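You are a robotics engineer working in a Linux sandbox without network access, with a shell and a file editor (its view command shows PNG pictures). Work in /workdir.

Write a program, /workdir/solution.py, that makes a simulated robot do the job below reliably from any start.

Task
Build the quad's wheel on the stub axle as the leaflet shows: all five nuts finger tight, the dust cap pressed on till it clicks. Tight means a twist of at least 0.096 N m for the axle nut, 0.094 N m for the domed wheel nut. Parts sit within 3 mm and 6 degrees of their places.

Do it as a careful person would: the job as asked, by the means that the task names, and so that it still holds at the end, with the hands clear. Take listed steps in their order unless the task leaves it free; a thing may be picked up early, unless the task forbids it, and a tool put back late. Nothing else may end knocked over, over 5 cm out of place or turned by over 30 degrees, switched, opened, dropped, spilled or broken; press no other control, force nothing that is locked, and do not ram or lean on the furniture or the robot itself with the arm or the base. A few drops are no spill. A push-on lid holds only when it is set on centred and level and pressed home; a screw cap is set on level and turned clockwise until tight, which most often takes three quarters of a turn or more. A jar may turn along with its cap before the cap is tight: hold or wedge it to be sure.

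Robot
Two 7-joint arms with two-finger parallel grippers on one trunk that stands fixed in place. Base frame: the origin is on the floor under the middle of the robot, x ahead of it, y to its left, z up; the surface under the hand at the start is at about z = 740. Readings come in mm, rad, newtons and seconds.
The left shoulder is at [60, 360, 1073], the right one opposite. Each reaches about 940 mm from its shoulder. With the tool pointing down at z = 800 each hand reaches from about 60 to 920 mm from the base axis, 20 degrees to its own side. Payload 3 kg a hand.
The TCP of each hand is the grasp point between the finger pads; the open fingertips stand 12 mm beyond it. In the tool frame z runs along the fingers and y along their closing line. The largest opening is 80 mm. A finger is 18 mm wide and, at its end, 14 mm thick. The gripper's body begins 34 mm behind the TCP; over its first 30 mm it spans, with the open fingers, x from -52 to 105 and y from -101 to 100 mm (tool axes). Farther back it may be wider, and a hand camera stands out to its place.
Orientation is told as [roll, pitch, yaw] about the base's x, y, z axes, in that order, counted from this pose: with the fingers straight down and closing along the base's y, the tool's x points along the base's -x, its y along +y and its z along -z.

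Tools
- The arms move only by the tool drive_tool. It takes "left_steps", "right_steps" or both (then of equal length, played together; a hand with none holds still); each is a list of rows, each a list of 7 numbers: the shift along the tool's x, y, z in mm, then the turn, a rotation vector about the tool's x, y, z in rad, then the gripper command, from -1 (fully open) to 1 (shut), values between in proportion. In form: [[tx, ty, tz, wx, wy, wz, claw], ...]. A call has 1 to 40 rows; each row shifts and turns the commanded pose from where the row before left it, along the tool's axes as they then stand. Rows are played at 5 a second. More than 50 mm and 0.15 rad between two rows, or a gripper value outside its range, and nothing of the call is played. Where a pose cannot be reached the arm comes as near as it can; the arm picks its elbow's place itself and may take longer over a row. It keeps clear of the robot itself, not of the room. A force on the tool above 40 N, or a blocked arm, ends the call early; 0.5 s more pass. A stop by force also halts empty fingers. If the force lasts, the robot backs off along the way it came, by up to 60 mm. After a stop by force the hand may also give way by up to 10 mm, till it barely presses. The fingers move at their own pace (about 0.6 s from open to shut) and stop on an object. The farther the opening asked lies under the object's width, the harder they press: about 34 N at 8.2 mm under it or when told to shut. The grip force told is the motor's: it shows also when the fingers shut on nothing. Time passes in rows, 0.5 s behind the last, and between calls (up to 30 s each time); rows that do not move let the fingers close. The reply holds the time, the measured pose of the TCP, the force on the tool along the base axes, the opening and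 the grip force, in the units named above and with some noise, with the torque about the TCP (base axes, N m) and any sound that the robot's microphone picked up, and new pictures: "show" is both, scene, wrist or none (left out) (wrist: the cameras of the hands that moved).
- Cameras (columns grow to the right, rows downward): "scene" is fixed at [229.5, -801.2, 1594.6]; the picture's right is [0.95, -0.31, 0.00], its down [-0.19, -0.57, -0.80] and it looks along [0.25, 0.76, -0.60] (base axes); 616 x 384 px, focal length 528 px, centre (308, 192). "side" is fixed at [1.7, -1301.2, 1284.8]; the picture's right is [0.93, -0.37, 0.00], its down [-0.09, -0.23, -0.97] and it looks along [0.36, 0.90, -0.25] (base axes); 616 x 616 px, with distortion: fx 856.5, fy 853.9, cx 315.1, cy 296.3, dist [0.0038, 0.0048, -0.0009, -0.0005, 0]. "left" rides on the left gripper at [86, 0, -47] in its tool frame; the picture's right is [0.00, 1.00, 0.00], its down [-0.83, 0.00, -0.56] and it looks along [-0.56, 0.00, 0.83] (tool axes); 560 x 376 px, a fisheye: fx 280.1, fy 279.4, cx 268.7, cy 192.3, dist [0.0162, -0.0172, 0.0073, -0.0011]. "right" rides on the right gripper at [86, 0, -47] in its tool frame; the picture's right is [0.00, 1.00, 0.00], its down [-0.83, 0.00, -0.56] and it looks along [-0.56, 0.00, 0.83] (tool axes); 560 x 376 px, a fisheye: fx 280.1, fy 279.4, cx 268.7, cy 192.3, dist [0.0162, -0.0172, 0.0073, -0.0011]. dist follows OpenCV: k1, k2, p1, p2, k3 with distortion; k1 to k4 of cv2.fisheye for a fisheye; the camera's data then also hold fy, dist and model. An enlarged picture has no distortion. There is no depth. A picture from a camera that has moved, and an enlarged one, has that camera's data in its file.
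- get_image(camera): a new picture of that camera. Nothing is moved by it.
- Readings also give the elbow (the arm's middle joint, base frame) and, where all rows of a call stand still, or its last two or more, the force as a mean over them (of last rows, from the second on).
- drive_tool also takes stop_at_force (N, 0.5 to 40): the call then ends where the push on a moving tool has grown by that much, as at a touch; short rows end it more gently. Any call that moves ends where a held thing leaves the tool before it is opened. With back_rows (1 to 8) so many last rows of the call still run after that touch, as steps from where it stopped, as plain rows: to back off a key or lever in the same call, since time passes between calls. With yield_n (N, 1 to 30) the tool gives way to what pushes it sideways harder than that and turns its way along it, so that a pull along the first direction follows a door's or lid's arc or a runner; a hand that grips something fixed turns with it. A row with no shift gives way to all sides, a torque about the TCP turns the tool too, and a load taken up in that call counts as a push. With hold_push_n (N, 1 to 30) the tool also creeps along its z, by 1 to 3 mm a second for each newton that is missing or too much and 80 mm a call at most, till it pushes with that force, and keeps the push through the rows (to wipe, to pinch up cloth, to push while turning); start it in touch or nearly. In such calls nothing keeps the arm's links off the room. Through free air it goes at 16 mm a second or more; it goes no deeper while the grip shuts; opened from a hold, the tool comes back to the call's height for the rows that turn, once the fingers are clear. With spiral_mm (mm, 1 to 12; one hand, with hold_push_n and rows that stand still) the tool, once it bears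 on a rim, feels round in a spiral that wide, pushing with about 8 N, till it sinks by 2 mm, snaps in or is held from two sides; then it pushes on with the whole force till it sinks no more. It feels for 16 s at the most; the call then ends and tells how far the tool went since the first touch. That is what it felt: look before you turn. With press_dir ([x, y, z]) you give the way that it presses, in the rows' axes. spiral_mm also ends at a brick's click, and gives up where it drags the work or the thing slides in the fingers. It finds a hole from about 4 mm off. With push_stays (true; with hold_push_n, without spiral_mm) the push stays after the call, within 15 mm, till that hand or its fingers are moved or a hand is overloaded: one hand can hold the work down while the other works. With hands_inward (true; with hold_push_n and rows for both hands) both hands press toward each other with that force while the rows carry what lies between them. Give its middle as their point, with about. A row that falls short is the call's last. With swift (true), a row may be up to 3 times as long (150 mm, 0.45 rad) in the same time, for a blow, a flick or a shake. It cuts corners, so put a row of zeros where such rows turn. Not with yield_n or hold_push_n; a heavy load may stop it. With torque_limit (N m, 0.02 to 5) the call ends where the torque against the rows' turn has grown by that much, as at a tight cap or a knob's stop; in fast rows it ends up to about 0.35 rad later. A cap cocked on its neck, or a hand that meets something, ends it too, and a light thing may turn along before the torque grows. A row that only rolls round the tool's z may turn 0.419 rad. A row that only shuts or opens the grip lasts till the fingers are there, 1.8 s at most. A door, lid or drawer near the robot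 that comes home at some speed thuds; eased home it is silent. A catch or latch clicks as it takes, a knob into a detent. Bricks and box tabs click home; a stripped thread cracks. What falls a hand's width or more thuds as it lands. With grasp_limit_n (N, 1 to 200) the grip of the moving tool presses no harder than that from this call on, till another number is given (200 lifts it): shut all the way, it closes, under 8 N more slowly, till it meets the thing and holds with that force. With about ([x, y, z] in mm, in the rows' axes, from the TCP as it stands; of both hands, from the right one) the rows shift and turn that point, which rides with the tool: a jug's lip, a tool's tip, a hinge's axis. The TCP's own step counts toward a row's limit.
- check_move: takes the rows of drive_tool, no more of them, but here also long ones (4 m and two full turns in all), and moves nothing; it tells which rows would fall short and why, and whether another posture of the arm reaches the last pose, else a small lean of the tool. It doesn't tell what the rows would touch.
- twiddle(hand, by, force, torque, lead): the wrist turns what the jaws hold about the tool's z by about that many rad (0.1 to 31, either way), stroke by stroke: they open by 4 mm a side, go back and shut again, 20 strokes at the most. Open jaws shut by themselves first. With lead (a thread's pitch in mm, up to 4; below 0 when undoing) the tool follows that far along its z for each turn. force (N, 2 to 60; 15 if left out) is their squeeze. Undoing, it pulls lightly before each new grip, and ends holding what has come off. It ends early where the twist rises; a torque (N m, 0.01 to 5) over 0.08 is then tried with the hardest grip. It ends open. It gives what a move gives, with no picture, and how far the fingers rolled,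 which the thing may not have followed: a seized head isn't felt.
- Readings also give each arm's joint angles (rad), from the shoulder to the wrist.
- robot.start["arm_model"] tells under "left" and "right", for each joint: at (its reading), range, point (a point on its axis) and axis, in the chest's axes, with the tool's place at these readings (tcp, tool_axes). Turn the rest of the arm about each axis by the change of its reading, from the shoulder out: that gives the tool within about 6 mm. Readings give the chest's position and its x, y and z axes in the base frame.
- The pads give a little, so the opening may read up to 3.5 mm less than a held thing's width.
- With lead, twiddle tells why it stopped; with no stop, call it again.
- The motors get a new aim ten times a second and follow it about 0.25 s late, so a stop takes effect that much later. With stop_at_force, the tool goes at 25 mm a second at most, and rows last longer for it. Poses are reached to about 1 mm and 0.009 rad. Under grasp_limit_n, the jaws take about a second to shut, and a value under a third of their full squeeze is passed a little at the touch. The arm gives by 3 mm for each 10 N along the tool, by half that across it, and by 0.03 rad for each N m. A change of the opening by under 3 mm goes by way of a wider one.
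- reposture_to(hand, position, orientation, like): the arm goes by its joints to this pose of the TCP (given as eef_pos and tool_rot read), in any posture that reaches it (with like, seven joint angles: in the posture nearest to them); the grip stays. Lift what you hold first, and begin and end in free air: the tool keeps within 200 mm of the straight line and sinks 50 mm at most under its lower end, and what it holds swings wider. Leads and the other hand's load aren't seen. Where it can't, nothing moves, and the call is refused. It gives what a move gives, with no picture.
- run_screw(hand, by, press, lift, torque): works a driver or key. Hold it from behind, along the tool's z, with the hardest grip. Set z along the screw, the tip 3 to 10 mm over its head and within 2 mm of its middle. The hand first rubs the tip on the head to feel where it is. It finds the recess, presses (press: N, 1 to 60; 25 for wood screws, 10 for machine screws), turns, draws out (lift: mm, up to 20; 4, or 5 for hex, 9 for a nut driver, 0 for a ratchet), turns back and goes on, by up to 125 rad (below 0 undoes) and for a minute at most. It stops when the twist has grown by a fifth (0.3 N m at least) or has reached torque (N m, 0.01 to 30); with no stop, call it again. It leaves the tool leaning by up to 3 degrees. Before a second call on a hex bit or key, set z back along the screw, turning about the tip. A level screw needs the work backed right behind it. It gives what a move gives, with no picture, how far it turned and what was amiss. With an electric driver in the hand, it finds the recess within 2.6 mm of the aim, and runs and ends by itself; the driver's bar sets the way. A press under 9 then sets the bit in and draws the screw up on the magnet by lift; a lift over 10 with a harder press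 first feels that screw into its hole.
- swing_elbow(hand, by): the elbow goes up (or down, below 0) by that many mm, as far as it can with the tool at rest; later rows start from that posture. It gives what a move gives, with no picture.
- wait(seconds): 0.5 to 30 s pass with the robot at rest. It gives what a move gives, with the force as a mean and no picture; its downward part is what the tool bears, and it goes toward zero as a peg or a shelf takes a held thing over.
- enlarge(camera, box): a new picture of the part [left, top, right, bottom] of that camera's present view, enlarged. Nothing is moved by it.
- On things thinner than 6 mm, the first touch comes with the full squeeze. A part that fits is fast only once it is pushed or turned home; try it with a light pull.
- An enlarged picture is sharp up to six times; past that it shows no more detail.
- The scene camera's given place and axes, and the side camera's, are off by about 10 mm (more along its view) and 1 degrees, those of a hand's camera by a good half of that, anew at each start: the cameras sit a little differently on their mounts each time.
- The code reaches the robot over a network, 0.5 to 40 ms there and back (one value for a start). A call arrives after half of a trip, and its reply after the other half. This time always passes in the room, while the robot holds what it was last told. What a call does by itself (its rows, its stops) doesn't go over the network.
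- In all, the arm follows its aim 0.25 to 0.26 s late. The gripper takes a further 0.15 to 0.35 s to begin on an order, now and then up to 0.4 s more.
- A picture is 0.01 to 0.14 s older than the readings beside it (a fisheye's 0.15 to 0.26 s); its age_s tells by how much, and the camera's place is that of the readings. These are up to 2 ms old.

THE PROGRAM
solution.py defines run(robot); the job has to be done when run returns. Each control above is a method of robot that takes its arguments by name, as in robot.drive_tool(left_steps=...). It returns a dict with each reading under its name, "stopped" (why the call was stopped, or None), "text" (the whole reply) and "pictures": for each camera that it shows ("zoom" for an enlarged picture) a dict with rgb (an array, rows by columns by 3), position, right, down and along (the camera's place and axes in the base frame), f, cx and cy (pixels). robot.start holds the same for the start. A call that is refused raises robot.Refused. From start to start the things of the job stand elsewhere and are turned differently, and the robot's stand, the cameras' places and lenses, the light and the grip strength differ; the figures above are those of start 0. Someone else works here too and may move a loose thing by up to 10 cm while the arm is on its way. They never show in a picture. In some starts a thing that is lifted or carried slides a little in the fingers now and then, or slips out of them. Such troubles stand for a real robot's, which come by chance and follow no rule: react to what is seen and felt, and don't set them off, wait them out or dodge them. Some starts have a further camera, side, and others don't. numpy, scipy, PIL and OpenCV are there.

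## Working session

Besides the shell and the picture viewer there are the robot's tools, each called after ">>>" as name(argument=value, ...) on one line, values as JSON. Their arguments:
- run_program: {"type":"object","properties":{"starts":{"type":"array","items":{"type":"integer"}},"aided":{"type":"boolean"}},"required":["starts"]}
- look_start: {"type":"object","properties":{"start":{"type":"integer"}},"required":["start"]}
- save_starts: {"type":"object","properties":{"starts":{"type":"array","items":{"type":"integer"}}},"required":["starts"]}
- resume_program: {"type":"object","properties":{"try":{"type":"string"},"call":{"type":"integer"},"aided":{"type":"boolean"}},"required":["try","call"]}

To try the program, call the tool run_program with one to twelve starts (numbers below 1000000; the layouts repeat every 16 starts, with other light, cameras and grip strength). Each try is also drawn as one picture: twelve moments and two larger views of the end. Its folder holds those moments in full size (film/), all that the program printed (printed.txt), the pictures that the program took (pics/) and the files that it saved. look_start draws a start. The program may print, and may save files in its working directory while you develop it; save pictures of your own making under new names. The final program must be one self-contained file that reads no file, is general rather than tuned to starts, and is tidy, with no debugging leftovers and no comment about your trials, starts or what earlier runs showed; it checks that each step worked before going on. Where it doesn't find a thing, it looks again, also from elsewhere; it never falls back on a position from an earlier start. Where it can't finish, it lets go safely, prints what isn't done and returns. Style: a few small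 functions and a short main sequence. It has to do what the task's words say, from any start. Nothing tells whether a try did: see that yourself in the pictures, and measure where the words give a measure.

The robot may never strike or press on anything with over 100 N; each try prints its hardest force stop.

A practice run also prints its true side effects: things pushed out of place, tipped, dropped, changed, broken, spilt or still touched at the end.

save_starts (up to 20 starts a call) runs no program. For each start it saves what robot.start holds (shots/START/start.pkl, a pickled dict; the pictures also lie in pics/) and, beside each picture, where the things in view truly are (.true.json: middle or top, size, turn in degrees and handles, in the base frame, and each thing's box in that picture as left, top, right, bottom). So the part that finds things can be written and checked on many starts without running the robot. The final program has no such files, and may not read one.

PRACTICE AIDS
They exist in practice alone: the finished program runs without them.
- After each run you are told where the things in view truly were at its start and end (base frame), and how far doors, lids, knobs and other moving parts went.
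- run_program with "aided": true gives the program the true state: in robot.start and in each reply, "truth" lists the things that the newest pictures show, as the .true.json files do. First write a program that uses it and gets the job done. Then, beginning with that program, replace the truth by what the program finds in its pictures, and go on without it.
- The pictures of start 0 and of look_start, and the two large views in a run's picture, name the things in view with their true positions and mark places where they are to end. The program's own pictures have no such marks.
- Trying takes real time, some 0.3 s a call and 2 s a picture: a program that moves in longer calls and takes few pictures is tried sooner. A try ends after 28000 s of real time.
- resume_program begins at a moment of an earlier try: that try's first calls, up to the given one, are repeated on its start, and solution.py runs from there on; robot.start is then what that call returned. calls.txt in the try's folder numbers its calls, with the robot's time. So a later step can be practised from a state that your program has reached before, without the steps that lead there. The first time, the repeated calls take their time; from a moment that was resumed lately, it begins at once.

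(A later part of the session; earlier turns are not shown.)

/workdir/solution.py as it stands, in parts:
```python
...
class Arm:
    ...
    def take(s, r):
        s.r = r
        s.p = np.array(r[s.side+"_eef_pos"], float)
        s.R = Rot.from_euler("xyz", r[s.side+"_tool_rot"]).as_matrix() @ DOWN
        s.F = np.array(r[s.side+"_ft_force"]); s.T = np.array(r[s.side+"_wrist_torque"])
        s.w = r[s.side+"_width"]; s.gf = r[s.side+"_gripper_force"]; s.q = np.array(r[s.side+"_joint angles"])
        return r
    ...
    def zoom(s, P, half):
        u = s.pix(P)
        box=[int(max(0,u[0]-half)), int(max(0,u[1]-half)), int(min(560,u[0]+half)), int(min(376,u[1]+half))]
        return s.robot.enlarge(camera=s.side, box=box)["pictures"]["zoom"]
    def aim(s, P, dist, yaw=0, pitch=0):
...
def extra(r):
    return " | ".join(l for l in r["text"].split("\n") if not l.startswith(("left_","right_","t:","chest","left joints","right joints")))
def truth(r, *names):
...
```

```bash
cd /workdir; cat runs/006_start0/printed.txt | cut -c1-110 | head -36
```

```text
[0.3, 0, 0] [1.7 1.2 2.9] [0.0, 0.0, 0.0] [  72  393  126 2082  -77  670  248] [-0.2 -0.6  0.8]
[0.3, 0, 0] [1.4 1.4 1.9] [0.0, 0.0, 0.0] [  70  391  126 2082  -77  674  248] [-0.4  0.1 -0.1]
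[0.3, 0, 0] [1.4 0.1 0.7] [0.0, 0.0, 0.0] [  72  387  126 2082  -77  675  248] [ 0.4 -0.5  0. ]
[0.3, 0, 0] [1.1 0.2 0.7] [0.0, 0.0, 0.0] [  72  387  126 2082  -77  675  248] [ 0.3  0.6 -0.3]
[0.3, 0, 0] [0.8 0.2 0.7] [0.0, 0.0, 0.0] [  72  387  126 2082  -77  675  248] [-0.4  0.6 -0.3]
[0.3, 0, 0] [0.5 0.2 0.7] [0.0, 0.0, 0.0] [  72  387  126 2082  -77  675  248] [-0.3  0.1  0.2]
[0.3, 0, 0] [ 0.5  0.2 -0.2] [0.0, 0.0, 0.0] [  72  386  127 2082  -77  677  248] [ 0.1  0.4 -0.5]
[0.3, 0, 0] [ 0.7 -0.1  0.6] [0.0, 0.0, 0.0] [  72  386  127 2086  -77  674  250] [ 0.1 -0.1 -0.3]
[0, 0.3, 0] [ 0.7 -0.4  0.7] [0.0, 0.0, 0.0] [  72  386  127 2086  -77  674  250] [-0.5  0.3 -0.1]
[0, 0.3, 0] [ 0.5  0.3 -0.2] [0.0, 0.0, 0.0] [  72  384  126 2086  -75  675  248] [ 0.   0.5 -0.4]
[0, 0.3, 0] [ 0.5 -0.  -0.2] [0.0, 0.0, 0.0] [  72  384  126 2086  -75  675  248] [0.4 0.3 0.1]
[0, 0.3, 0] [ 0.1  0.7 -0.3] [0.0, 0.0, 0.0] [  70  384  126 2086  -75  677  244] [ 0.3 -0.7  0.1]
[0, 0.3, 0] [0.  0.5 0.8] [0.0, 0.0, 0.0] [  70  386  126 2086  -75  674  246] [0.3 0.  0.2]
[0, 0.3, 0] [0.  0.2 0.8] [0.0, 0.0, 0.0] [  70  386  126 2086  -75  674  246] [ 0.   0.8 -0.8]
[0, 0.3, 0] [ 0.  -0.1  0.8] [0.0, 0.0, 0.0] [  70  386  126 2086  -75  674  246] [0.5 0.  0. ]
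[0, 0.3, 0] [ 0.3 -0.7 -0.3] [0.0, 0.0, 0.0] [  70  384  126 2086  -75  677  244] [ 0.6 -0.5  0.5]
[0, 0, 0.3] [ 0.3 -0.7 -0.6] [0.0, 0.0, 0.0] [  70  384  126 2086  -75  677  246] [ 0.   0.3 -0.4]
[0, 0, 0.3] [ 0.3 -0.7 -0.9] [0.0, 0.0, 0.0] [  70  384  126 2086  -75  677  246] [0.5 1.1 0.3]
[0, 0, 0.3] [ 0.1 -0.6 -0.2] [0.0, 0.0, 0.0] [  70  386  126 2086  -75  674  246] [-0.2 -0.2 -0.9]
[0, 0, 0.3] [ 0.1 -0.6  0.6] [0.0, 0.0, 0.0] [  70  387  126 2086  -77  672  246] [ 0.5  0.9 -1.2]
[0, 0, 0.3] [ 0.1 -0.6  0.3] [0.0, 0.0, 0.0] [  70  387  126 2086  -77  672  246] [-0.2 -0.4  0.4]
[0, 0, 0.3] [ 0.1 -0.6  0. ] [0.0, 0.0, 0.0] [  70  387  126 2086  -77  672  246] [-0.8  0.5 -0.1]
[0, 0, 2] [-0.4  0.3 -1.3] [0.0, 0.0, 0.0] [  68  391  126 2084  -77  670  244] [-0.1 -0.7  0.5]
[0, 0, 2] [ 0.9  0.5 -0.2] [0.0, 0.0, 0.0] [  70  394  124 2089  -77  663  244] [-0.3 -0.5 -0.2]
[0, 0, 2] [ 0.4  0.3 -0.6] [0.0, 0.0, 0.0] [  70  398  124 2087  -79  660  246] [-0.2  0.2  0.3]
[0, 0, 2] [ 0.3  0.6 -0.6] [0.0, 0.0, 0.0] [  70  403  124 2087  -79  656  246] [-0.1  0.2  0. ]
[0, 0, 2] [-0.6  0.1 -0.3] [0.0, 0.0, 0.0] [  72  408  122 2084  -80  653  248] [ 0.6 -0.2 -0.1]
[0.3, 0, 0] [-0.58  0.05  0.5 ] [-0.002, 0.0, 0.599] [ 173  389   23 2075  -10  675  801] [-0.2  0.3 -1. ]
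[0.3, 0, 0] [-0.07 -0.6   0.4 ] [-0.002, 0.0, 0.599] [ 175  389   23 2075  -12  675  803] [0.1 0.4 0.8]
[0.3, 0, 0] [ 1.1  -0.45  0.5 ] [-0.002, 0.0, 0.599] [ 176  386   24 2080  -12  674  805] [-0.5 -0.3 -0.1]
[0.3, 0, 0] [ 0.8  -0.45  0.5 ] [-0.002, 0.0, 0.599] [ 176  386   24 2080  -12  674  805] [-0.6  0.   0.1]
[0.3, 0, 0] [ 0.5  -0.45  0.5 ] [-0.002, 0.0, 0.599] [ 176  386   24 2080  -12  674  805] [-0.7 -0.3  0.3]
[0.3, 0, 0] [0.72 0.39 0.6 ] [-0.002, 0.0, 0.599] [ 175  384   24 2084  -12  672  805] [ 0.   0.8 -0.3]
[0.3, 0, 0] [ 1.31 -0.21  0.4 ] [-0.002, 0.0, 0.599] [ 176  384   24 2084  -12  672  806] [-0.2  0.8 -0.6]
[0.3, 0, 0] [ 0.88 -0.18  0.3 ] [-0.002, 0.0, 0.599] [ 176  384   24 2084  -12  672  806] [-0.6 -0.7 -1.1]
[0, 0.3, 0] [ 0.88 -0.48  0.4 ] [-0.002, 0.0, 0.599] [ 176  384   24 2084  -12  672  806] [0.1 1.5 0.3]
```

```bash
cd /workdir; python3 - <<'EOF'
import re, numpy as np
from scipy.spatial.transform import Rotation as Rot
np.set_printoptions(precision=2,suppress=True,linewidth=200)
L=open('runs/006_start0/printed.txt').read().strip().split('\n')
for yaw,ls in ((0,L[:27]),(0.6,L[27:54])):
    R=Rot.from_euler('z',yaw).as_matrix()@np.diag([-1,1,-1.]); p=np.array([638,245,880.]); last=None
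    for l in ls:
        g=re.findall(r'\[([^\]]*)\]',l); d=np.array([float(x) for x in g[0].split(',')]); e=np.array([float(x) for x in g[1].split()])
        p=p+R@d; a=p+R@e
        if last is None or np.linalg.norm(a-last)>0.25: print(p,a, None if last is None else a-last, None if last is None else (a-last)@R)
        last=a
EOF
```

```text
[637.7 245.  880. ] [636.  246.2 877.1] None None
[637.4 245.  880. ] [636.  246.4 878.1] [0.  0.2 1. ] [-0.   0.2 -1. ]
[637.1 245.  880. ] [635.7 245.1 879.3] [-0.3 -1.3  1.2] [ 0.3 -1.3 -1.2]
[635.9 245.  880. ] [635.4 245.2 880.2] [-0.3  0.   0.9] [ 0.3  0.  -0.9]
[635.6 245.  880. ] [634.9 244.9 879.4] [-0.5 -0.3 -0.8] [ 0.5 -0.3  0.8]
[635.6 245.6 880. ] [635.1 245.9 880.2] [0.2 1.  0.9] [-0.2  1.  -0.9]
[635.6 246.2 880. ] [635.5 246.9 880.3] [0.4 1.  0.1] [-0.4  1.  -0.1]
[635.6 246.5 880. ] [635.6 247.  879.2] [ 0.1  0.1 -1.1] [-0.1  0.1  1.1]
[635.6 247.4 880. ] [635.3 246.7 880.3] [-0.3 -0.3  1.1] [ 0.3 -0.3 -1.1]
[635.6 247.4 879.1] [635.5 246.8 879.3] [ 0.2  0.1 -1. ] [-0.2  0.1  1. ]
[635.6 247.4 878.8] [635.5 246.8 878.2] [ 0.   0.  -1.1] [0.  0.  1.1]
[635.6 247.4 876.2] [636.  247.7 877.5] [ 0.5  0.9 -0.7] [-0.5  0.9  0.7]
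[635.6 247.4 874.2] [634.7 247.9 874.4] [-1.3  0.2 -3.1] [1.3 0.2 3.1]
[635.6 247.4 872.2] [635.2 247.7 872.8] [ 0.5 -0.2 -1.6] [-0.5 -0.2  1.6]
[635.6 247.4 870.2] [635.3 248.  870.8] [ 0.1  0.3 -2. ] [-0.1  0.3  2. ]
[635.6 247.4 868.2] [636.2 247.5 868.5] [ 0.9 -0.5 -2.3] [-0.9 -0.5  2.3]
[637.75 244.83 880.  ] [638.2 245.2 879.5] None None
[637.5  244.66 880.  ] [637.9  244.21 879.6 ] [-0.3  -0.99  0.1 ] [ 0.81 -0.65 -0.1 ]
[637.26 244.49 880.  ] [636.6 243.5 879.5] [-1.3  -0.71 -0.1 ] [1.47 0.15 0.1 ]
[636.51 243.98 880.  ] [635.7 243.9 879.4] [-0.9  0.4 -0.1] [0.52 0.84 0.1 ]
[636.27 243.81 880.  ] [635.3 242.9 879.6] [-0.4 -1.   0.2] [ 0.89 -0.6  -0.2 ]
[635.68 244.14 880.  ] [634.8 244.1 879.5] [-0.59  1.1  -0.1 ] [-0.13  1.24  0.1 ]
[634.66 245.63 880.  ] [634.3 245.9 880.6] [-0.5  1.9  1.2] [-0.66  1.85 -1.2 ]
[634.66 245.63 879.7 ] [634.4 245.8 879.5] [ 0.1 -0.1 -1.1] [-0.03 -0.14  1.1 ]
[634.66 245.63 878.8 ] [633.8 245.9 878.7] [-0.6  0.1 -0.8] [0.44 0.42 0.8 ]
[634.66 245.63 878.2 ] [633.9 245.9 877.4] [ 0.09  0.   -1.3 ] [-0.08 -0.05  1.3 ]
[634.66 245.63 876.2 ] [633.71 246.   876.5 ] [-0.19  0.1  -0.9 ] [0.1  0.19 0.9 ]
[634.66 245.63 874.2 ] [633.9 245.9 874.3] [ 0.19 -0.1  -2.2 ] [-0.1  -0.19  2.2 ]
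[634.66 245.63 872.2 ] [634.  245.9 871.7] [ 0.11  0.   -2.6 ] [-0.09 -0.06  2.6 ]
[634.66 245.63 870.2 ] [634.  245.9 869.9] [ 0.   0.  -1.8] [0.  0.  1.8]
[634.66 245.63 868.2 ] [633.7 245.9 867.7] [-0.3 -0.  -2.2] [0.25 0.17 2.2 ]
```

```bash
cd /workdir; cat > my/core1.py <<'EOF'
import numpy as np, cv2, pickle
from scipy.optimize import least_squares
from scipy.spatial.transform import Rotation as Rot
np.set_printoptions(precision=2,suppress=True,linewidth=170)
DOWN = np.diag([-1.0, 1.0, -1.0]); UP=np.array([0,0,1.])
MOUNT=np.array([86,0,-47.]); CAM=np.array([[0,1,0],[-0.8265,0,-0.5629],[-0.5629,0,0.8265]]).T
TIP=12.0
def rotv(v): return Rot.from_rotvec(v).as_matrix()
def ori(yaw=0.0, pitch=0.0, roll=0.0):
    return Rot.from_euler("xyz", [roll, pitch, yaw]).as_matrix() @ DOWN
def extra(r):
    return " | ".join(l for l in r["text"].split("\n") if not l.startswith(("left_","right_","t:","chest","left joints","right joints")))
def tr(r, name):
    return [(t["centre"],t["yaw"],t["tilt"]) for t in r.get("truth", []) if name in t["name"]]
class View:
    def __init__(s, z, hand):
        s.rgb=z['rgb']; s.f=z['f']; s.c=np.array([z['cx'],z['cy']])
        s.R=Rot.from_matrix(np.array([z['right'],z['down'],z['along']]).T@CAM.T).as_matrix(); s.p=hand.p.copy(); s.w=hand.w
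        s.img=cv2.GaussianBlur(np.log(s.rgb.astype(np.float32)+25),(0,0),0.8); s.cal=hand.cal
    def pose(s,cal=None):
        cal=s.cal if cal is None else cal
        return s.p+s.R@(MOUNT+cal[:3]), s.R@CAM@rotv(cal[3:]/1000)
    def proj(s,P,cal=None):
        C,M=s.pose(cal); v=(P-C)@M
        return s.c+s.f*v[...,:2]/v[...,2:]
    def ortho(s,P,half,res):
        g=np.arange(-half,half+1e-6,res); X,Y=np.meshgrid(P[0]+g,P[1]+g,indexing='ij')
        u=s.proj(np.stack([X,Y,np.full_like(X,P[2])],-1)).astype(np.float32)
        return cv2.remap(s.rgb,u[...,0],u[...,1],cv2.INTER_LINEAR)
    def edges(s,P,T,reach):
        u=s.proj(P); t=s.proj(P+0.1*T)-u; n=np.stack([t[:,1],-t[:,0]],1); n/=np.linalg.norm(n,axis=1)[:,None]
        k=np.arange(-reach-1,reach+1.01,0.5); g=(u[:,None]+k[None,:,None]*n[:,None]).astype(np.float32)
        prof=cv2.remap(s.img,g[...,0],g[...,1],cv2.INTER_LINEAR,borderMode=cv2.BORDER_REPLICATE)
        d=np.linalg.norm(prof[:,2:]-prof[:,:-2],axis=2); k=k[1:-1]
        i=np.argmax(d[:,1:-1],1)+1; r=np.arange(len(u)); a,b,c=d[r,i-1],d[r,i],d[r,i+1]
        off=k[i]+0.25*np.clip((a-c)/(a-2*b+c-1e-9),-2,2)
        ok=(b>=a)&(b>=c)&(b>0.03)&(u>2).all(1)&(u<np.array(s.rgb.shape[1::-1])-3).all(1)
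        return u+off[:,None]*n, n, ok
    def cross(v,P,half=12,res=0.2):
        o=v.ortho(P,half,res).astype(np.float32).sum(2)
        g=np.arange(-3,3.01,res); X,Y=np.meshgrid(g,g,indexing='ij')
        t=1-(((abs(X)<0.5)&(abs(Y)<2.6))|((abs(Y)<0.5)&(abs(X)<2.6))).astype(np.float32)
        t=cv2.GaussianBlur(t,(0,0),1.2)
        s=cv2.matchTemplate(o,t,cv2.TM_CCOEFF_NORMED); i,j=np.unravel_index(s[1:-1,1:-1].argmax(),(s.shape[0]-2,s.shape[1]-2)); i+=1;j+=1
        sub=lambda a,b,c:0.5*(a-c)/(a-2*b+c-1e-9)
        d=np.array([i+sub(*s[i-1:i+2,j]),j+sub(*s[i,j-1:j+2])])*res-half+3
        return v.proj(np.array([P[0]+d[0],P[1]+d[1],P[2]])), s[i,j]
class Hand:
    def __init__(s, robot, side):
        s.robot, s.side, s.claw, s.cal, s.log = robot, side, -1.0, np.zeros(6), []
        s.take(robot.start)
        s.claw = 1.0 if s.gf>5 else float(np.clip(1-s.w/40,-1,1))
    def take(s, r):
        s.r = r
        s.p = np.array(r[s.side+"_eef_pos"], float)
        s.R = Rot.from_euler("xyz", r[s.side+"_tool_rot"]).as_matrix() @ DOWN
        s.F = np.array(r[s.side+"_ft_force"]); s.T = np.array(r[s.side+"_wrist_torque"])
        s.w = r[s.side+"_width"]; s.gf = r[s.side+"_gripper_force"]; s.q = np.array(r[s.side+"_joint angles"])
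        return r
    def drive(s, rows, **k):
        return s.take(s.robot.drive_tool(**{s.side+"_steps": [[float(x) for x in r] for r in rows]}, **k))
    def rows(s, p, R=None, step=40, turn=0.14):
        R = s.R if R is None else R
        rv = Rot.from_matrix(s.R.T @ R).as_rotvec(); d = np.array(p, float)-s.p
        n = max(1, int(np.ceil(max(np.linalg.norm(d)/step, np.linalg.norm(rv)/turn))))
        out=[]; C=s.R
        for i in range(n):
            out.append([*(C.T@d/n), *(rv/n), s.claw]); C = C @ rotv(rv/n)
        return out
    def move(s, p, R=None, step=40, turn=0.14, settle=1, **k):
        rows = s.rows(p, R, step, turn) + [[0]*6+[s.claw]]*settle
        for i in range(0, len(rows), 40):
            r = s.drive(rows[i:i+40], **k)
            if r["stopped"]: print("   STOP", r["stopped"][:150]); break
        return r
    def trim(s,p,R,tol=0.45,n=8):
        p=np.array(p,float)
        for i in range(n):
            e=p-s.p
            if np.hypot(e[0],e[1])<tol and abs(e[2])<1.5*tol and Rot.from_matrix(s.R.T@R).magnitude()<0.01: break
            s.move(s.p+0.8*e,R,settle=1)
        print("   trim",i,s.p-p)
    def down(s,d,force=5,step=2,**k):
        return s.move(s.p-[0,0,d],step=step,stop_at_force=force,settle=0,**k)
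    def grip(s, width, **k):
        s.claw = float(np.clip(1-width/40, -1, 1))
        return s.drive([[0]*6+[s.claw]]*2, **k)
    def pix(s, P):
        v = (np.array(P)-s.p-s.R@(MOUNT+s.cal[:3])) @ s.R@CAM
        r = np.hypot(v[0], v[1]); th = np.arctan2(r, v[2])
        return np.array([268.7, 192.3]) + 280*th*v[:2]/max(r,1e-9), np.linalg.norm(v)
    def look(s, P, radius, tag=""):
        u,d = s.pix(P); half=max(45,280*radius/d)
        box=[int(max(0,u[0]-half)), int(max(0,u[1]-half)), int(min(560,u[0]+half)), int(min(376,u[1]+half))]
        r=s.robot.enlarge(camera=s.side, box=box); s.truth=r
        z=r["pictures"]["zoom"]; s.log.append((tag,z,s.p.copy(),s.w,s.cal.copy(),np.array(P),r.get("truth")))
        return View(z,s)
    def aim(s, P, dist, yaw=0, pitch=0):
        R = ori(yaw, pitch)
        return s.move(np.array(P) - R @ (MOUNT + dist*CAM[:,2]), R, settle=2)
    def show(s, tag=""):
        print(tag, "t", s.r["t"], "p", s.p, "rot", s.r[s.side+"_tool_rot"], "F", s.F, "T", s.T, "w", s.w, "gf", s.gf, extra(s.r)[:400])
def screws(x):
    return np.array([[x[0]+90/2**.5*np.cos(a+x[3]),x[1]+90/2**.5*np.sin(a+x[3]),x[2]] for a in np.pi/4+np.pi/2*np.arange(4)])
def calibrate(H,c0):
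    V=[]
    for yaw,pitch,d in ((0,0,230),(1.3,0.25,220),(0,0.5,230),(-1.4,0.0,230),(0,-0.3,260)):
        H.aim([*c0,770],d,yaw,pitch); V.append(H.look([*c0,760],85,"plate"))
    x=np.r_[np.zeros(6),c0[0],c0[1],753,0]
    for it in range(3):
        S=screws(x[6:])
        O=[(k,j,*v.cross(S[j],14 if it==0 else 5)) for k,v in enumerate(V) for j in range(4)]
        O=[o for o in O if o[3]>0.55]
        def res(x): 
            S=screws(x[6:]); return np.concatenate([V[k].proj(S[j],x[:6])-u for k,j,u,_ in O]+[x[:6]/np.r_[5,5,5,9,9,9]*0.4])
        x=least_squares(res,x,loss='cauchy',f_scale=0.7).x
        for v in V: v.cal=x[:6]
    H.cal=x[:6]; print("cal",list(np.round(x,2)),res(x).std(),len(O))
    return np.r_[x[6:8],x[8]-13.3]
def ring(r,z,n=40,at=(0,0),facing=0):
    a=np.linspace(0,2*np.pi,n,endpoint=False); c,s=np.cos(a),np.sin(a)
    return np.stack([at[0]+r*c,at[1]+r*s,0*a+z,-s,c,0*a,facing*c,facing*s,0*a],1)
def four(r,z): return np.vstack([ring(r,z,16,33.65*np.array(d)) for d in ((1,0),(0,1),(-1,0),(0,-1))])
def hexagon(af,z,facing=0):
    out=[]
    for a in np.arange(6)*np.pi/3:
        c,s=np.cos(a),np.sin(a)
        out+=[[af/2*c-t*s,af/2*s+t*c,z,-s,c,0,facing*c,facing*s,0] for t in np.linspace(-0.24,0.24,7)*af]
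    return np.array(out)
M=dict(collar=[ring(11,7.7),ring(6.7,7.7),ring(11,0,facing=1)],
 bearing=[ring(13.8,9.6),ring(9.2,9.6),ring(16,9.4),ring(16,0,facing=1)],
 tube=[ring(9,19.4),ring(6.6,19.4),ring(9,0,facing=1)],
 anut=[hexagon(17.5,10),ring(5.5,10),ring(10.6,1.7,facing=1)],
 dnut=[ring(3.1,28,24),hexagon(13.2,22,1),hexagon(13.1,0,1)],
 cap=[ring(12.2,26),ring(16.2,21.3),ring(16.2,0,facing=1)],
 hub=[ring(43.6,35,60),ring(16.7,44.6),ring(21.2,44.6),four(3,53.6)],
 disc=[ring(21.9,22.4),ring(52,21.3,facing=-1),four(4.8,22.4),ring(65.2,0,facing=1)],
 dish=[ring(65.3,22.3,60),ring(50.4,22.3),ring(21.8,1.5),four(4.8,2)],
 tyre=[ring(52.5,46,80),ring(52.5,11,80,facing=-1)])
M={k:np.vstack(v) for k,v in M.items()}
SYM=dict(anut=np.pi/3,dnut=np.pi/3,hub=np.pi/2,disc=np.pi/2,dish=np.pi/2)
def place(m,x):
    R=rotv([x[4],x[5],0])@rotv([0,0,x[3]]); return x[:3]+m[:,:3]@R.T, m[:,3:6]@R.T, m[:,6:]@R.T
def visible(v,m,x):
    P,T,N=place(m,x); C=v.pose()[0]; d=C-P; d/=np.linalg.norm(d,axis=1)[:,None]
    ok=((N*d).sum(1)>0.15)|(abs(N).sum(1)==0)
    Q=((P-v.p)@v.R)[:,None]+np.arange(0,50,1.)[None,:,None]*(d@v.R)[:,None]
    y=abs(Q[...,1])-v.w/2
    hid=((abs(Q[...,0])<10)&(y>-0.5)&(y<15+np.clip(-Q[...,2]-5,0,20)*0.6)&(Q[...,2]<13)).any(1)
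    return m[ok&~hid]
def fit(v,name,x,free=(0,1,3),reach=2.0,m0=None):
    x=np.array(x,float); free=[i for i in free if i!=3 or name in SYM]
    for mm in (reach,reach/2,0.6,0.4,0.3):
        m=visible(v,M[name] if m0 is None else m0,x); px=max(1.5,np.round(mm*v.f/np.linalg.norm(x[:3]-v.pose()[0])))
        u,n,ok=v.edges(*place(m,x)[:2],px)
        def res(d):
            y=x.copy(); y[free]+=d
            return np.r_[((v.proj(place(m,y)[0])-u)*n).sum(1)[ok],0.01*d]
        d=least_squares(res,np.zeros(len(free)),loss='cauchy',f_scale=px/4).x; x[free]+=d
    return x, ok.mean(), np.median(abs(res(d)))
def locate(v,name,P,free=(0,1,3),yaw=None,reach=2.0):
    yaws=[yaw] if yaw is not None else np.arange(0,SYM[name],0.1) if name in SYM else [0]
    out=max((fit(v,name,[*P,a,0,0],free,reach) for a in yaws),key=lambda o:o[1])
    print("   locate",name,out[0],round(out[1],2),round(out[2],2)); return out[0]
EOF
cat > my/t4.py <<'EOF'
def pick(L,name,xy,tipz,width,yaw=0,T=740,turn=None,shut=0,off=0):
    L.move([*L.p[:2],max(L.p[2],890)])
    L.grip(width+16)
    L.move([*xy,max(L.p[2],890)],ori(yaw))
    L.move([*xy,T+tipz+TIP+55],ori(yaw),settle=2)
    x=locate(L.look([*xy,T+10],width/2+25,name),name,[*xy,T])
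    if name in SYM:
        a=x[3]+turn; yaw+=(a-yaw+SYM[name]/2)%SYM[name]-SYM[name]/2
    R=ori(yaw); p=np.array([*x[:2],T+tipz+TIP])
    L.move(p+[0,0,20],R); L.move(p+[0,0,3],R,step=10); L.trim(p,R)
    L.grip(shut); L.show("gripped")
    L.move(L.p+[0,0,15],step=8); L.move([*L.p[:2],890],settle=2); L.show("lifted")
    y=locate(L.look(L.p-[0,0,10],width/2+15,name+"_held"),name,L.p-[0,0,tipz+TIP],free=(0,1,2,3),yaw=x[3])
    print("   in hand",(y[:3]-L.p)@L.R, tr(L.truth,NAMES[name]), L.p)
    return (y[:3]-L.p)@L.R
NAMES=dict(collar="collar",bearing="bearing",tube="tube",hub="hub",anut="axle nut",dnut="domed",cap="cap",disc="rim",dish="rim",tyre="tyre")
def thread(L,name,A,held,entry,end,width,yaw=0):
    R=ori(yaw); p=A+[0,0,entry]-R@held
    L.move([*p[:2],max(L.p[2],p[2]+10)],R); L.move(p+[0,0,2],R,step=20); L.trim(p,R)
    L.look(A+[0,0,entry],45,name+"_entry")
    L.down(entry-end,force=6); L.show("down"); print("   bottom at",(L.p+L.R@held)-A)
    L.grip(width+8); L.show("opened")
    L.move([*L.p[:2],890],step=20,settle=2)
    L.look(A+[0,0,45],55,name+"_on"); print("   now",tr(L.truth,NAMES[name]))
def run(robot):
    L = Hand(robot, "left"); Rr = Hand(robot, "right")
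    Rr.move([500,-300,1050], ori())
    A=calibrate(L,(639,248)); print("axle",A)
    try:
        h=pick(L,"collar",(431,367),1.5,22); thread(L,"collar",A,h,88,41,22)
        h=pick(L,"bearing",(528,333),1.5,32); thread(L,"bearing",A,h,88,41,32)
        h=pick(L,"tube",(490,541),6,18,yaw=1.3); thread(L,"tube",A,h,88,37,18)
        L.move([500,300,950],ori())
        h=pick(L,"hub",(741,-82),37,42,yaw=-0.9,turn=np.pi/4); thread(L,"hub",A,h,88,26,42)
        h=pick(L,"bearing",(492,210),5,32); thread(L,"bearing",A,h,88,66,32)
    finally:
        pickle.dump(L.log,open("log.pkl","wb"))
EOF
cat my/core1.py my/t4.py > solution.py
```

```text
(no output)
```

>>> run_program(starts=[0], aided=true)

```text
start 0: the program ran to its end; ended at 176 s after 152 calls; force stops 0; side effects: none; picture: runs/007_start0/film.png
truly, at the start (base frame, mm): brass collar middle [431.0, 367.0, 744.0], turned 159.0 degrees; distance tube middle [490.0, 541.0, 750.0], turned -158.0 degrees; wheel bearing middle [492.0, 210.0, 745.0], turned -63.0 degrees; wheel bearing middle [528.0, 333.0, 745.0], turned 34.0 degrees; wheel hub middle [741.0, -82.0, 766.0], turned 13.0 degrees; red rim half middle [722.0, 75.0, 751.0], turned -69.0 degrees; red rim half middle [534.0, 95.0, 751.0], turned 162.0 degrees; knobbly tyre middle [678.0, 509.0, 769.0], turned -23.0 degrees; axle nut middle [734.0, 197.0, 745.0], turned -86.0 degrees; domed wheel nut middle [454.0, -18.0, 754.0], turned -3.0 degrees; domed wheel nut middle [519.0, -107.0, 754.0], turned 13.0 degrees; domed wheel nut middle [449.0, -57.0, 754.0], turned -112.0 degrees; domed wheel nut middle [612.0, -50.0, 754.0], turned 119.0 degrees; black dust cap middle [758.0, 278.0, 753.0], turned -7.0 degrees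; copper-wound armature middle [698.0, -187.0, 809.0], turned -90.0 degrees; brass brush holder middle [521.0, -162.0, 747.0], turned 5.0 degrees
truly, at the end (base frame, mm): brass collar middle [638.0, 245.0, 764.0], turned 176.0 degrees; distance tube middle [638.0, 245.0, 788.0], turned 131.0 degrees; wheel bearing middle [638.0, 245.0, 803.0], turned -63.0 degrees; wheel bearing middle [638.0, 245.0, 773.0], turned 33.0 degrees; wheel hub middle [735.0, -83.0, 766.0], turned 16.0 degrees; red rim half middle [722.0, 75.0, 751.0], turned -69.0 degrees; red rim half middle [534.0, 95.0, 751.0], turned 162.0 degrees; knobbly tyre middle [678.0, 510.0, 769.0], turned -23.0 degrees; axle nut middle [734.0, 197.0, 745.0], turned -86.0 degrees; domed wheel nut middle [454.0, -18.0, 754.0], turned -3.0 degrees; domed wheel nut middle [519.0, -107.0, 754.0], turned 13.0 degrees; domed wheel nut middle [449.0, -57.0, 754.0], turned -112.0 degrees; domed wheel nut middle [612.0, -50.0, 754.0], turned 119.0 degrees; black dust cap middle [758.0, 278.0, 753.0], turned -7.0 degrees; motor bearing middle [458.0, -332.0, 745.0], turned -90.0 degrees; brown brush plate middle [553.0, -307.0, 744.0], turned -80.0 degrees
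4] w 16.4 gf 34.5 stopped in row 11 (left hand): the force on the tool changed by as much as was asked; the commanded pose now lies on the row's line, as far along as the tool got
   bottom at [ 0.15 -0.91 70.18]
opened t 110.8 p [640.1 245.1 827.1] rot [0.002, -0.003, 0.005] F [-1.  -0.1  0.5] T [-0.01  0.    0.02] w 25.5 gf 0.0 
   now [([638.0, 245.0, 788.0], 131.0, 0)]
   locate hub [741.29 -81.96 740.     1.     0.     0.  ] 0.59 0.86
   trim 7 [-2.79  1.76 14.  ]
gripped t 131.4 p [733.  -75.5 798.3] rot [-0.016, 0.004, -1.295] F [-0.1 -1.   0.1] T [0.01 0.   0.  ] w 0.2 gf 20.9 
lifted t 133.8 p [734.  -73.9 891.9] rot [-0.016, 0.004, -1.295] F [-0.2  0.2 -0.5] T [ 0.   -0.04  0.02] w 0.2 gf 20.7 
   locate hub [734.18 -73.7  843.07   1.07   0.     0.  ] 0.32 0.81
   in hand [-0.05  1.01 48.82] [([735.0, -83.0, 766.0], 16.0, 0)] [734.  -73.9 891.9]
   trim 2 [0.07 0.38 0.09]
   STOP stopped in row 23 (left hand): the force on the tool changed by as much as was asked; the commanded pose now lies on the row's line, as far along as t
down t 144.7 p [637.8 244.8 836.6] rot [-0.003, 0.003, 0.007] F [ 0.1  0.3 -0.1] T [ 0.    0.01 -0.01] w 0.2 gf 21.1 stopped in row 23 (left hand): the force on the tool changed by as much as was asked; the commanded pose now lies on the row's line, as far along as the tool got
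   bottom at [-0.58  0.83 48.58]
opened t 146.0 p [637.9 244.1 836. ] rot [-0.003, 0.003, 0.009] F [-0.6 -0.1  0.4] T [-0.08 -0.02 -0.05] w 49.9 gf 0.1 
   now [([735.0, -83.0, 766.0], 16.0, 0)]
   locate bearing [492.32 210.01 740.     0.     0.     0.  ] 0.84 0.88
   trim 6 [ 0.28 -0.11 -0.5 ]
gripped t 161.7 p [492.6 209.9 756.4] rot [0.005, -0.002, 0.0] F [-1.1 -0.2  0.2] T [0.   0.02 0.01] w 30.4 gf 33.9 
lifted t 164.3 p [492.  210.  890.5] rot [0.005, 0.0, 0.0] F [ 0.9  0.8 -0.4] T [ 0.02  0.01 -0.02] w 30.4 gf 33.9 
   locate bearing [493.66 209.78 874.13   0.     0.     0.  ] 0.54 0.75
   in hand [-1.66 -0.31 16.36] [([492.0, 210.0, 879.0], -63.0, 0), ([638.0, 245.0, 773.0], 33.0, 0), ([458.0, -332.0, 745.0], -90.0, 0)] [492.  210.  890.5]
   trim 3 [-0.02  0.07  0.54]
down t 172.7 p [638.1 245.2 821.8] rot [0.004, -0.005, -0.002] F [ 1.4 -3.   0.7] T [-0.01 -0.03  0.03] w 30.4 gf 33.4 
   bottom at [ 1.56  0.13 66.25]
opened t 173.8 p [637.4 246.5 821.1] rot [0.005, 0.0, -0.002] F [0.2 0.3 0.4] T [0.   0.01 0.01] w 40.4 gf 0.1 
   now [([638.0, 245.0, 803.0], -63.0, 0), ([638.0, 245.0, 773.0], 33.0, 0), ([458.0, -332.0, 745.0], -90.0, 0)]
```

```bash
cd /workdir; cat runs/007_start0/printed.txt | cut -c1-260
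```

```text
cal [np.float64(-0.08), np.float64(-2.95), np.float64(-0.11), np.float64(-4.12), np.float64(-4.51), np.float64(5.65), np.float64(638.28), np.float64(244.83), np.float64(752.49), np.float64(-0.0)] 0.3473395255442187 20
axle [638.28 244.83 739.19]
   locate collar [431.35 367.03 740.     0.     0.     0.  ] 0.87 1.0
   trim 1 [ 0.15  0.27 -0.4 ]
gripped t 27.2 p [431.5 367.3 753. ] rot [0.002, 0.006, -0.007] F [-0.3  0.5  0.6] T [-0.01  0.   -0.01] w 20.6 gf 33.7 
lifted t 30.0 p [429.6 366.2 890.4] rot [0.002, 0.006, -0.007] F [0.3 0.2 0. ] T [ 0.01  0.   -0.01] w 20.6 gf 34.4 
   locate collar [431.05 365.9  878.07   0.     0.     0.  ] 0.68 0.26
   in hand [-1.53 -0.31 12.32] [([430.0, 366.0, 881.0], 160.0, 0)] [429.6 366.2 890.4]
   trim 2 [-0.05 -0.14  0.19]
   STOP stopped in row 13 (left hand): the force on the tool changed by as much as was asked; the commanded pose now lies on the row's line, as far along as t
down t 38.3 p [638.2 246.1 820.3] rot [-0.005, -0.004, 0.004] F [ 0.5 -0.3  1.2] T [ 0.01 -0.02  0.02] w 20.6 gf 34.2 stopped in row 13 (left hand): the force on the tool changed by as much as was asked; the commanded pose now lies on the row's line, as far al
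   bottom at [ 1.5  0.9 68.8]
opened t 39.6 p [637.5 246.5 819.5] rot [0.002, -0.005, 0.003] F [ 0.  -0.5  0.4] T [ 0.01  0.01 -0.01] w 30.3 gf 0.0 
   now [([638.0, 245.0, 764.0], 176.0, 0)]
   locate bearing [527.56 333.02 740.     0.     0.     0.  ] 0.83 0.74
   trim 7 [-0.46 -0.32  0.5 ]
gripped t 57.9 p [526.9 332.8 753.1] rot [0.002, -0.002, -0.005] F [ 0.   0.5 -0.2] T [0.02 0.04 0.02] w 30.2 gf 34.3 
lifted t 60.7 p [527.3 335.1 889.2] rot [0.002, 0.0, -0.005] F [ 0.5  0.  -0.9] T [-0.02 -0.01 -0.05] w 30.2 gf 33.8 
   locate bearing [528.28 334.14 875.7    0.     0.     0.  ] 0.3 0.63
   in hand [-0.99 -0.99 13.5 ] [([492.0, 210.0, 745.0], -63.0, 0), ([528.0, 335.0, 881.0], 34.0, 0), ([458.0, -332.0, 745.0], -90.0, 0)] [527.3 335.1 889.2]
   trim 4 [ 0.01 -0.11 -0.09]
down t 72.7 p [636.7 244.8 791.8] rot [0.002, 0.002, -0.002] F [ 1.2 -0.2 -0.2] T [ 0.    0.   -0.02] w 30.2 gf 33.8 
   bottom at [-0.62 -0.99 39.1 ]
opened t 74.0 p [636.7 244.8 791.8] rot [-0.002, -0.007, -0.002] F [-0.5  0.3  0.6] T [0.   0.   0.02] w 40.3 gf 0.0 
   now [([492.0, 210.0, 745.0], -63.0, 0), ([638.0, 245.0, 773.0], 33.0, 0), ([458.0, -332.0, 745.0], -90.0, 0)]
   locate tube [490.76 541.08 740.     0.     0.     0.  ] 0.83 0.38
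   trim 7 [0.84 1.22 2.4 ]
gripped t 92.9 p [491.5 542.2 760.2] rot [-0.01, -0.004, 1.297] F [-4.3  0.3 28.1] T [-0.33 -2.7  -0.02] w 16.4 gf 34.1 
lifted t 95.7 p [492.2 539.  884.7] rot [0.08, 0.025, 1.297] F [ 0.6 -0.1 -0.1] T [0. 0. 0.] w 16.4 gf 34.2 
   locate tube [491.42 536.95 866.99   0.     0.     0.  ] 0.71 0.94
   in hand [ 1.74 -1.22 17.72] [([491.0, 538.0, 875.0], -159.0, 5)] [492.2 539.  884.7]
   trim 7 [-0.32  0.75 -0.41]
   STOP stopped in row 11 (left hand): the force on the tool changed by as much as was asked; the commanded pose now lies on the row's line, as far along as t
down t 109.5 p [640.1 245.1 827.1] rot [0.002, -0.004, -0.003] F [ 0.5 -0.4 -0.5] T [ 0.01 -0.01 -0.04] w 16.4 gf 34.5 stopped in row 11 (left hand): the force on the tool changed by as much as was asked; the commanded pose now lies on the row's line, as far a
   bottom at [ 0.15 -0.91 70.18]
opened t 110.8 p [640.1 245.1 827.1] rot [0.002, -0.003, 0.005] F [-1.  -0.1  0.5] T [-0.01  0.    0.02] w 25.5 gf 0.0 
   now [([638.0, 245.0, 788.0], 131.0, 0)]
   locate hub [741.29 -81.96 740.     1.     0.     0.  ] 0.59 0.86
   trim 7 [-2.79  1.76 14.  ]
gripped t 131.4 p [733.  -75.5 798.3] rot [-0.016, 0.004, -1.295] F [-0.1 -1.   0.1] T [0.01 0.   0.  ] w 0.2 gf 20.9 
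lifted t 133.8 p [734.  -73.9 891.9] rot [-0.016, 0.004, -1.295] F [-0.2  0.2 -0.5] T [ 0.   -0.04  0.02] w 0.2 gf 20.7 
   locate hub [734.18 -73.7  843.07   1.07   0.     0.  ] 0.32 0.81
   in hand [-0.05  1.01 48.82] [([735.0, -83.0, 766.0], 16.0, 0)] [734.  -73.9 891.9]
   trim 2 [0.07 0.38 0.09]
   STOP stopped in row 23 (left hand): the force on the tool changed by as much as was asked; the commanded pose now lies on the row's line, as far along as t
down t 144.7 p [637.8 244.8 836.6] rot [-0.003, 0.003, 0.007] F [ 0.1  0.3 -0.1] T [ 0.    0.01 -0.01] w 0.2 gf 21.1 stopped in row 23 (left hand): the force on the tool changed by as much as was asked; the commanded pose now lies on the row's line, as far alo
   bottom at [-0.58  0.83 48.58]
opened t 146.0 p [637.9 244.1 836. ] rot [-0.003, 0.003, 0.009] F [-0.6 -0.1  0.4] T [-0.08 -0.02 -0.05] w 49.9 gf 0.1 
   now [([735.0, -83.0, 766.0], 16.0, 0)]
   locate bearing [492.32 210.01 740.     0.     0.     0.  ] 0.84 0.88
   trim 6 [ 0.28 -0.11 -0.5 ]
gripped t 161.7 p [492.6 209.9 756.4] rot [0.005, -0.002, 0.0] F [-1.1 -0.2  0.2] T [0.   0.02 0.01] w 30.4 gf 33.9 
lifted t 164.3 p [492.  210.  890.5] rot [0.005, 0.0, 0.0] F [ 0.9  0.8 -0.4] T [ 0.02  0.01 -0.02] w 30.4 gf 33.9 
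   locate bearing [493.66 209.78 874.13   0.     0.     0.  ] 0.54 0.75
   in hand [-1.66 -0.31 16.36] [([492.0, 210.0, 879.0], -63.0, 0), ([638.0, 245.0, 773.0], 33.0, 0), ([458.0, -332.0, 745.0], -90.0, 0)] [492.  210.  890.5]
   trim 3 [-0.02  0.07  0.54]
down t 172.7 p [638.1 245.2 821.8] rot [0.004, -0.005, -0.002] F [ 1.4 -3.   0.7] T [-0.01 -0.03  0.03] w 30.4 gf 33.4 
   bottom at [ 1.56  0.13 66.25]
opened t 173.8 p [637.4 246.5 821.1] rot [0.005, 0.0, -0.002] F [0.2 0.3 0.4] T [0.   0.01 0.01] w 40.4 gf 0.1 
   now [([638.0, 245.0, 803.0], -63.0, 0), ([638.0, 245.0, 773.0], 33.0, 0), ([458.0, -332.0, 745.0], -90.0, 0)]
```

```bash
cd /workdir; cat > my/t5.py <<'EOF'
def run(robot):
    L = Hand(robot, "left"); Rr = Hand(robot, "right")
    Rr.move([500,-300,1050], ori())
    c=[638,245]
    for yaw in (0,1.4,0.7,-0.8,-1.6,-2.5):
        for pitch,roll,d in ((0,0,215),(0.55,0,220),(0.2,0.45,230),(0.2,-0.45,230),(-0.4,0,270),(0.1,0,360)):
            R=ori(yaw,pitch,roll); p=np.array([*c,770])-R@(MOUNT+d*CAM[:,2])
            L.move(p,R,settle=3); L.look([*c,770],95,"plate"); print(yaw,pitch,roll,d,L.p-p,extra(L.r)[:80])
    pickle.dump(L.log,open("log.pkl","wb"))
EOF
cat my/core1.py my/t5.py > solution.py
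```

```text
(no output)
```

>>> run_program(starts=[0], aided=true)

```text
start 0: the program ran to its end; ended at 85 s after 73 calls; force stops 0; side effects: none; picture: runs/008_start0/film.png
truly, at the start (base frame, mm): brass collar middle [431.0, 367.0, 744.0], turned 159.0 degrees; distance tube middle [490.0, 541.0, 750.0], turned -158.0 degrees; wheel bearing middle [492.0, 210.0, 745.0], turned -63.0 degrees; wheel bearing middle [528.0, 333.0, 745.0], turned 34.0 degrees; wheel hub middle [741.0, -82.0, 766.0], turned 13.0 degrees; red rim half middle [722.0, 75.0, 751.0], turned -69.0 degrees; red rim half middle [534.0, 95.0, 751.0], turned 162.0 degrees; knobbly tyre middle [678.0, 509.0, 769.0], turned -23.0 degrees; axle nut middle [734.0, 197.0, 745.0], turned -86.0 degrees; domed wheel nut middle [454.0, -18.0, 754.0], turned -3.0 degrees; domed wheel nut middle [519.0, -107.0, 754.0], turned 13.0 degrees; domed wheel nut middle [449.0, -57.0, 754.0], turned -112.0 degrees; domed wheel nut middle [612.0, -50.0, 754.0], turned 119.0 degrees; black dust cap middle [758.0, 278.0, 753.0], turned -7.0 degrees; copper-wound armature middle [698.0, -187.0, 809.0], turned -90.0 degrees; brass brush holder middle [521.0, -162.0, 747.0], turned 5.0 degrees
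truly, at the end (base frame, mm): brass collar middle [431.0, 367.0, 744.0], turned 159.0 degrees; distance tube middle [490.0, 541.0, 750.0], turned -158.0 degrees; wheel bearing middle [492.0, 210.0, 745.0], turned -63.0 degrees; wheel bearing middle [528.0, 333.0, 745.0], turned 34.0 degrees; wheel hub middle [741.0, -82.0, 766.0], turned 13.0 degrees; red rim half middle [722.0, 75.0, 751.0], turned -69.0 degrees; red rim half middle [534.0, 95.0, 751.0], turned 162.0 degrees; knobbly tyre middle [678.0, 509.0, 769.0], turned -23.0 degrees; axle nut middle [734.0, 197.0, 745.0], turned -86.0 degrees; domed wheel nut middle [454.0, -18.0, 754.0], turned -3.0 degrees; domed wheel nut middle [519.0, -107.0, 754.0], turned 13.0 degrees; domed wheel nut middle [449.0, -57.0, 754.0], turned -112.0 degrees; domed wheel nut middle [612.0, -50.0, 754.0], turned 119.0 degrees; black dust cap middle [758.0, 278.0, 753.0], turned -7.0 degrees; motor bearing middle [458.0, -332.0, 745.0], turned -90.0 degrees; brown brush plate middle [553.0, -307.0, 744.0], turned -80.0 degrees
0 0 0 215 [-1.68 -2.5  -0.3 ] 
0 0.55 0 220 [1.38 2.7  1.58] 
0 0.2 0.45 230 [ 0.1  -1.36 -2.72] 
0 0.2 -0.45 230 [-0.2   0.46  1.48] 
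0 -0.4 0 270 [-0.83 -1.3  -1.65] 
0 0.1 0 360 [-0.05  2.1   1.27] 
1.4 0 0 215 [-1.15  0.51 -0.6 ] 
1.4 0.55 0 220 [ 1.9  -0.86  1.28] 
1.4 0.2 0.45 230 [ 1.95  0.23 -0.52] 
1.4 0.2 -0.45 230 [-1.37 -0.62  0.68] 
1.4 -0.4 0 270 [-1.51 -1.11 -1.45] 
1.4 0.1 0 360 [ 0.38  3.42 -3.73] 
0.7 0 0 215 [ 0.69 -2.34  3.  ] 
0.7 0.55 0 220 [0.77 0.08 3.08] 
0.7 0.2 0.45 230 [-0.59  0.66 -0.52] 
0.7 0.2 -0.45 230 [-0.5  -1.25 -0.92] 
0.7 -0.4 0 270 [-0.25  1.54  0.15] 
0.7 0.1 0 360 [1.34 0.06 0.57] 
-0.8 0 0 215 [ 0.4  -0.32 -0.6 ] 
-0.8 0.55 0 220 [ 0.97 -2.19 -0.62] 
-0.8 0.2 0.45 230 [-1.21  0.57  2.78] 
-0.8 0.2 -0.45 230 [-1.1   1.34 -2.02] 
-0.8 -0.4 0 270 [-0.87  1.79 -1.15] 
-0.8 0.1 0 360 [ 0.53 -1.31  2.77] 
-1.6 0 0 215 [ 0.08 -0.01 -1.5 ] 
-1.6 0.55 0 220 [ 0.92  1.1  -3.32] 
-1.6 0.2 0.45 230 [-0.08 -1.01  3.78] 
-1.6 0.2 -0.45 230 [ 1.59 -2.28 -1.22] 
-1.6 -0.4 0 270 [-1.78  0.58  1.45] 
-1.6 0.1 0 360 [-1.16  0.29 -0.83] 
-2.5 0 0 215 [-0.16  0.24  0.2 ] 
-2.5 0.55 0 220 [1.12 0.87 1.08] 
-2.5 0.2 0.45 230 [-0.67  0.76 -0.22] 
-2.5 0.2 -0.45 230 [ 1.93  2.09 -0.12] 
-2.5 -0.4 0 270 [-0.85 -1.33  0.75] 
-2.5 0.1 0 360 [-1.54 -1.69 -2.53]
```

```bash
cd /workdir; cat > my/cal3.py <<'EOF'
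import sys; sys.path.insert(0,'my')
from core1 import *
class H: pass
def load(fn):
    out=[]
    for tag,z,p,w,cal,P,t in pickle.load(open(fn,'rb')):
        h=H(); h.p=p;h.w=w;h.cal=cal; v=View(z,h); v.tag=tag; v.P=P; v.truth=t; v.z=z; out.append(v)
    return out
def solve(V,O,sp=0.1,sr=0.5,spx=0.2,x0=None):
    n=len(V)
    def res(x):
        S=screws(x[6:10]); e=x[10:].reshape(n,6)
        return np.concatenate([((V[k].proj(S[js],x[:6]+e[k]*np.r_[sp,sp,sp,sr,sr,sr])-us)/spx).ravel() for k,(js,us) in enumerate(O)]+[x[:6]/np.r_[5,5,5,9,9,9],x[10:]])
    s=least_squares(res,np.r_[np.zeros(6),638,245,753,0,np.zeros(6*n)] if x0 is None else np.r_[x0,np.zeros(6*n)],loss='soft_l1',f_scale=2)
    return s
def obs(V,x):
    O=[]
    for v in V:
        v.cal=x[:6]; o=[(j,*v.cross(screws(x[6:10])[j],5)) for j in range(4)]; o=[a for a in o if a[2]>0.7]
        O.append(([a[0] for a in o],np.array([a[1] for a in o])))
    return O
if __name__=='__main__':
    V=load('runs/008_start0/log.pkl'); x=np.array([-0.3,-2.7,-1.2,-2,-5,3,638.3,244.8,753.2,0])
    O=obs(V,x); print([len(o[0]) for o in O])
    s=solve(V,O,x0=x); x=s.x[:10]; print(x); e=s.x[10:].reshape(-1,6); print('nuis std',e.std(0),'px',s.fun[:sum(2*len(o[0]) for o in O)].std())
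    print(np.sqrt(np.diag(np.linalg.inv(s.jac.T@s.jac)))[:10])
    s=solve(V,O,x0=x,sp=0.3,sr=2); print(s.x[:10]); e=s.x[10:].reshape(-1,6); print('nuis std',e.std(0)*np.r_[.3,.3,.3,2,2,2],'px',s.fun[:sum(2*len(o[0]) for o in O)].std())
    pickle.dump((x,O),open('my/cal3.pkl','wb'))
    for v in V: v.cal=x[:6]
    for v in V[:12]:
        y,ok,m=fit(v,'tip',[x[6],x[7],825.5,0,0,0],(0,1),1.0,ring(4,0,32)); print(y[:2]-x[6:8],ok,m)
EOF
python3 my/cal3.py; grep -c reach runs/008_start0/printed.txt
```

```text
[4, 4, 3, 3, 4, 4, 4, 4, 4, 4, 4, 4, 3, 4, 4, 4, 3, 4, 3, 4, 4, 4, 3, 4, 4, 4, 3, 3, 4, 4, 3, 4, 4, 4, 3, 4]
[  0.15  -2.38  -1.05  -4.44  -7.01   5.04 638.1  244.78 753.19  -0.  ]
nuis std [2.05 0.51 1.06 0.83 0.91 0.33] px 1.65134680784738
[0.08 0.13 0.1  0.38 0.49 0.73 0.03 0.03 0.08 0.  ]
[  0.18  -2.39  -1.47  -4.04  -6.84   4.93 638.09 244.89 753.5   -0.  ]
nuis std [0.56 0.07 0.68 0.65 0.67 0.52] px 0.42837531113361005
[-0.34  0.1 ] 0.96875 0.1688353543652029
[0.09 0.07] 1.0 0.20405818161314118
[-0.01 -0.06] 0.96875 0.18340724292791838
[-0.16  0.25] 0.96875 0.12658845449518855
[0.18 0.22] 0.90625 0.32021565808968677
[-0.34 -0.12] 1.0 0.08038690527254275
[-0.16  0.32] 0.96875 0.09732260495626713
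[0. 0.] 1.0 0.19735433995800536
[-0.02 -0.12] 1.0 0.08861376608913299
[ 0.09 -0.31] 0.90625 0.1545224951646397
[-0.17 -0.65] 0.9375 0.060857800018322084
[-0.11 -0.31] 1.0 0.11972215565171165
0
```

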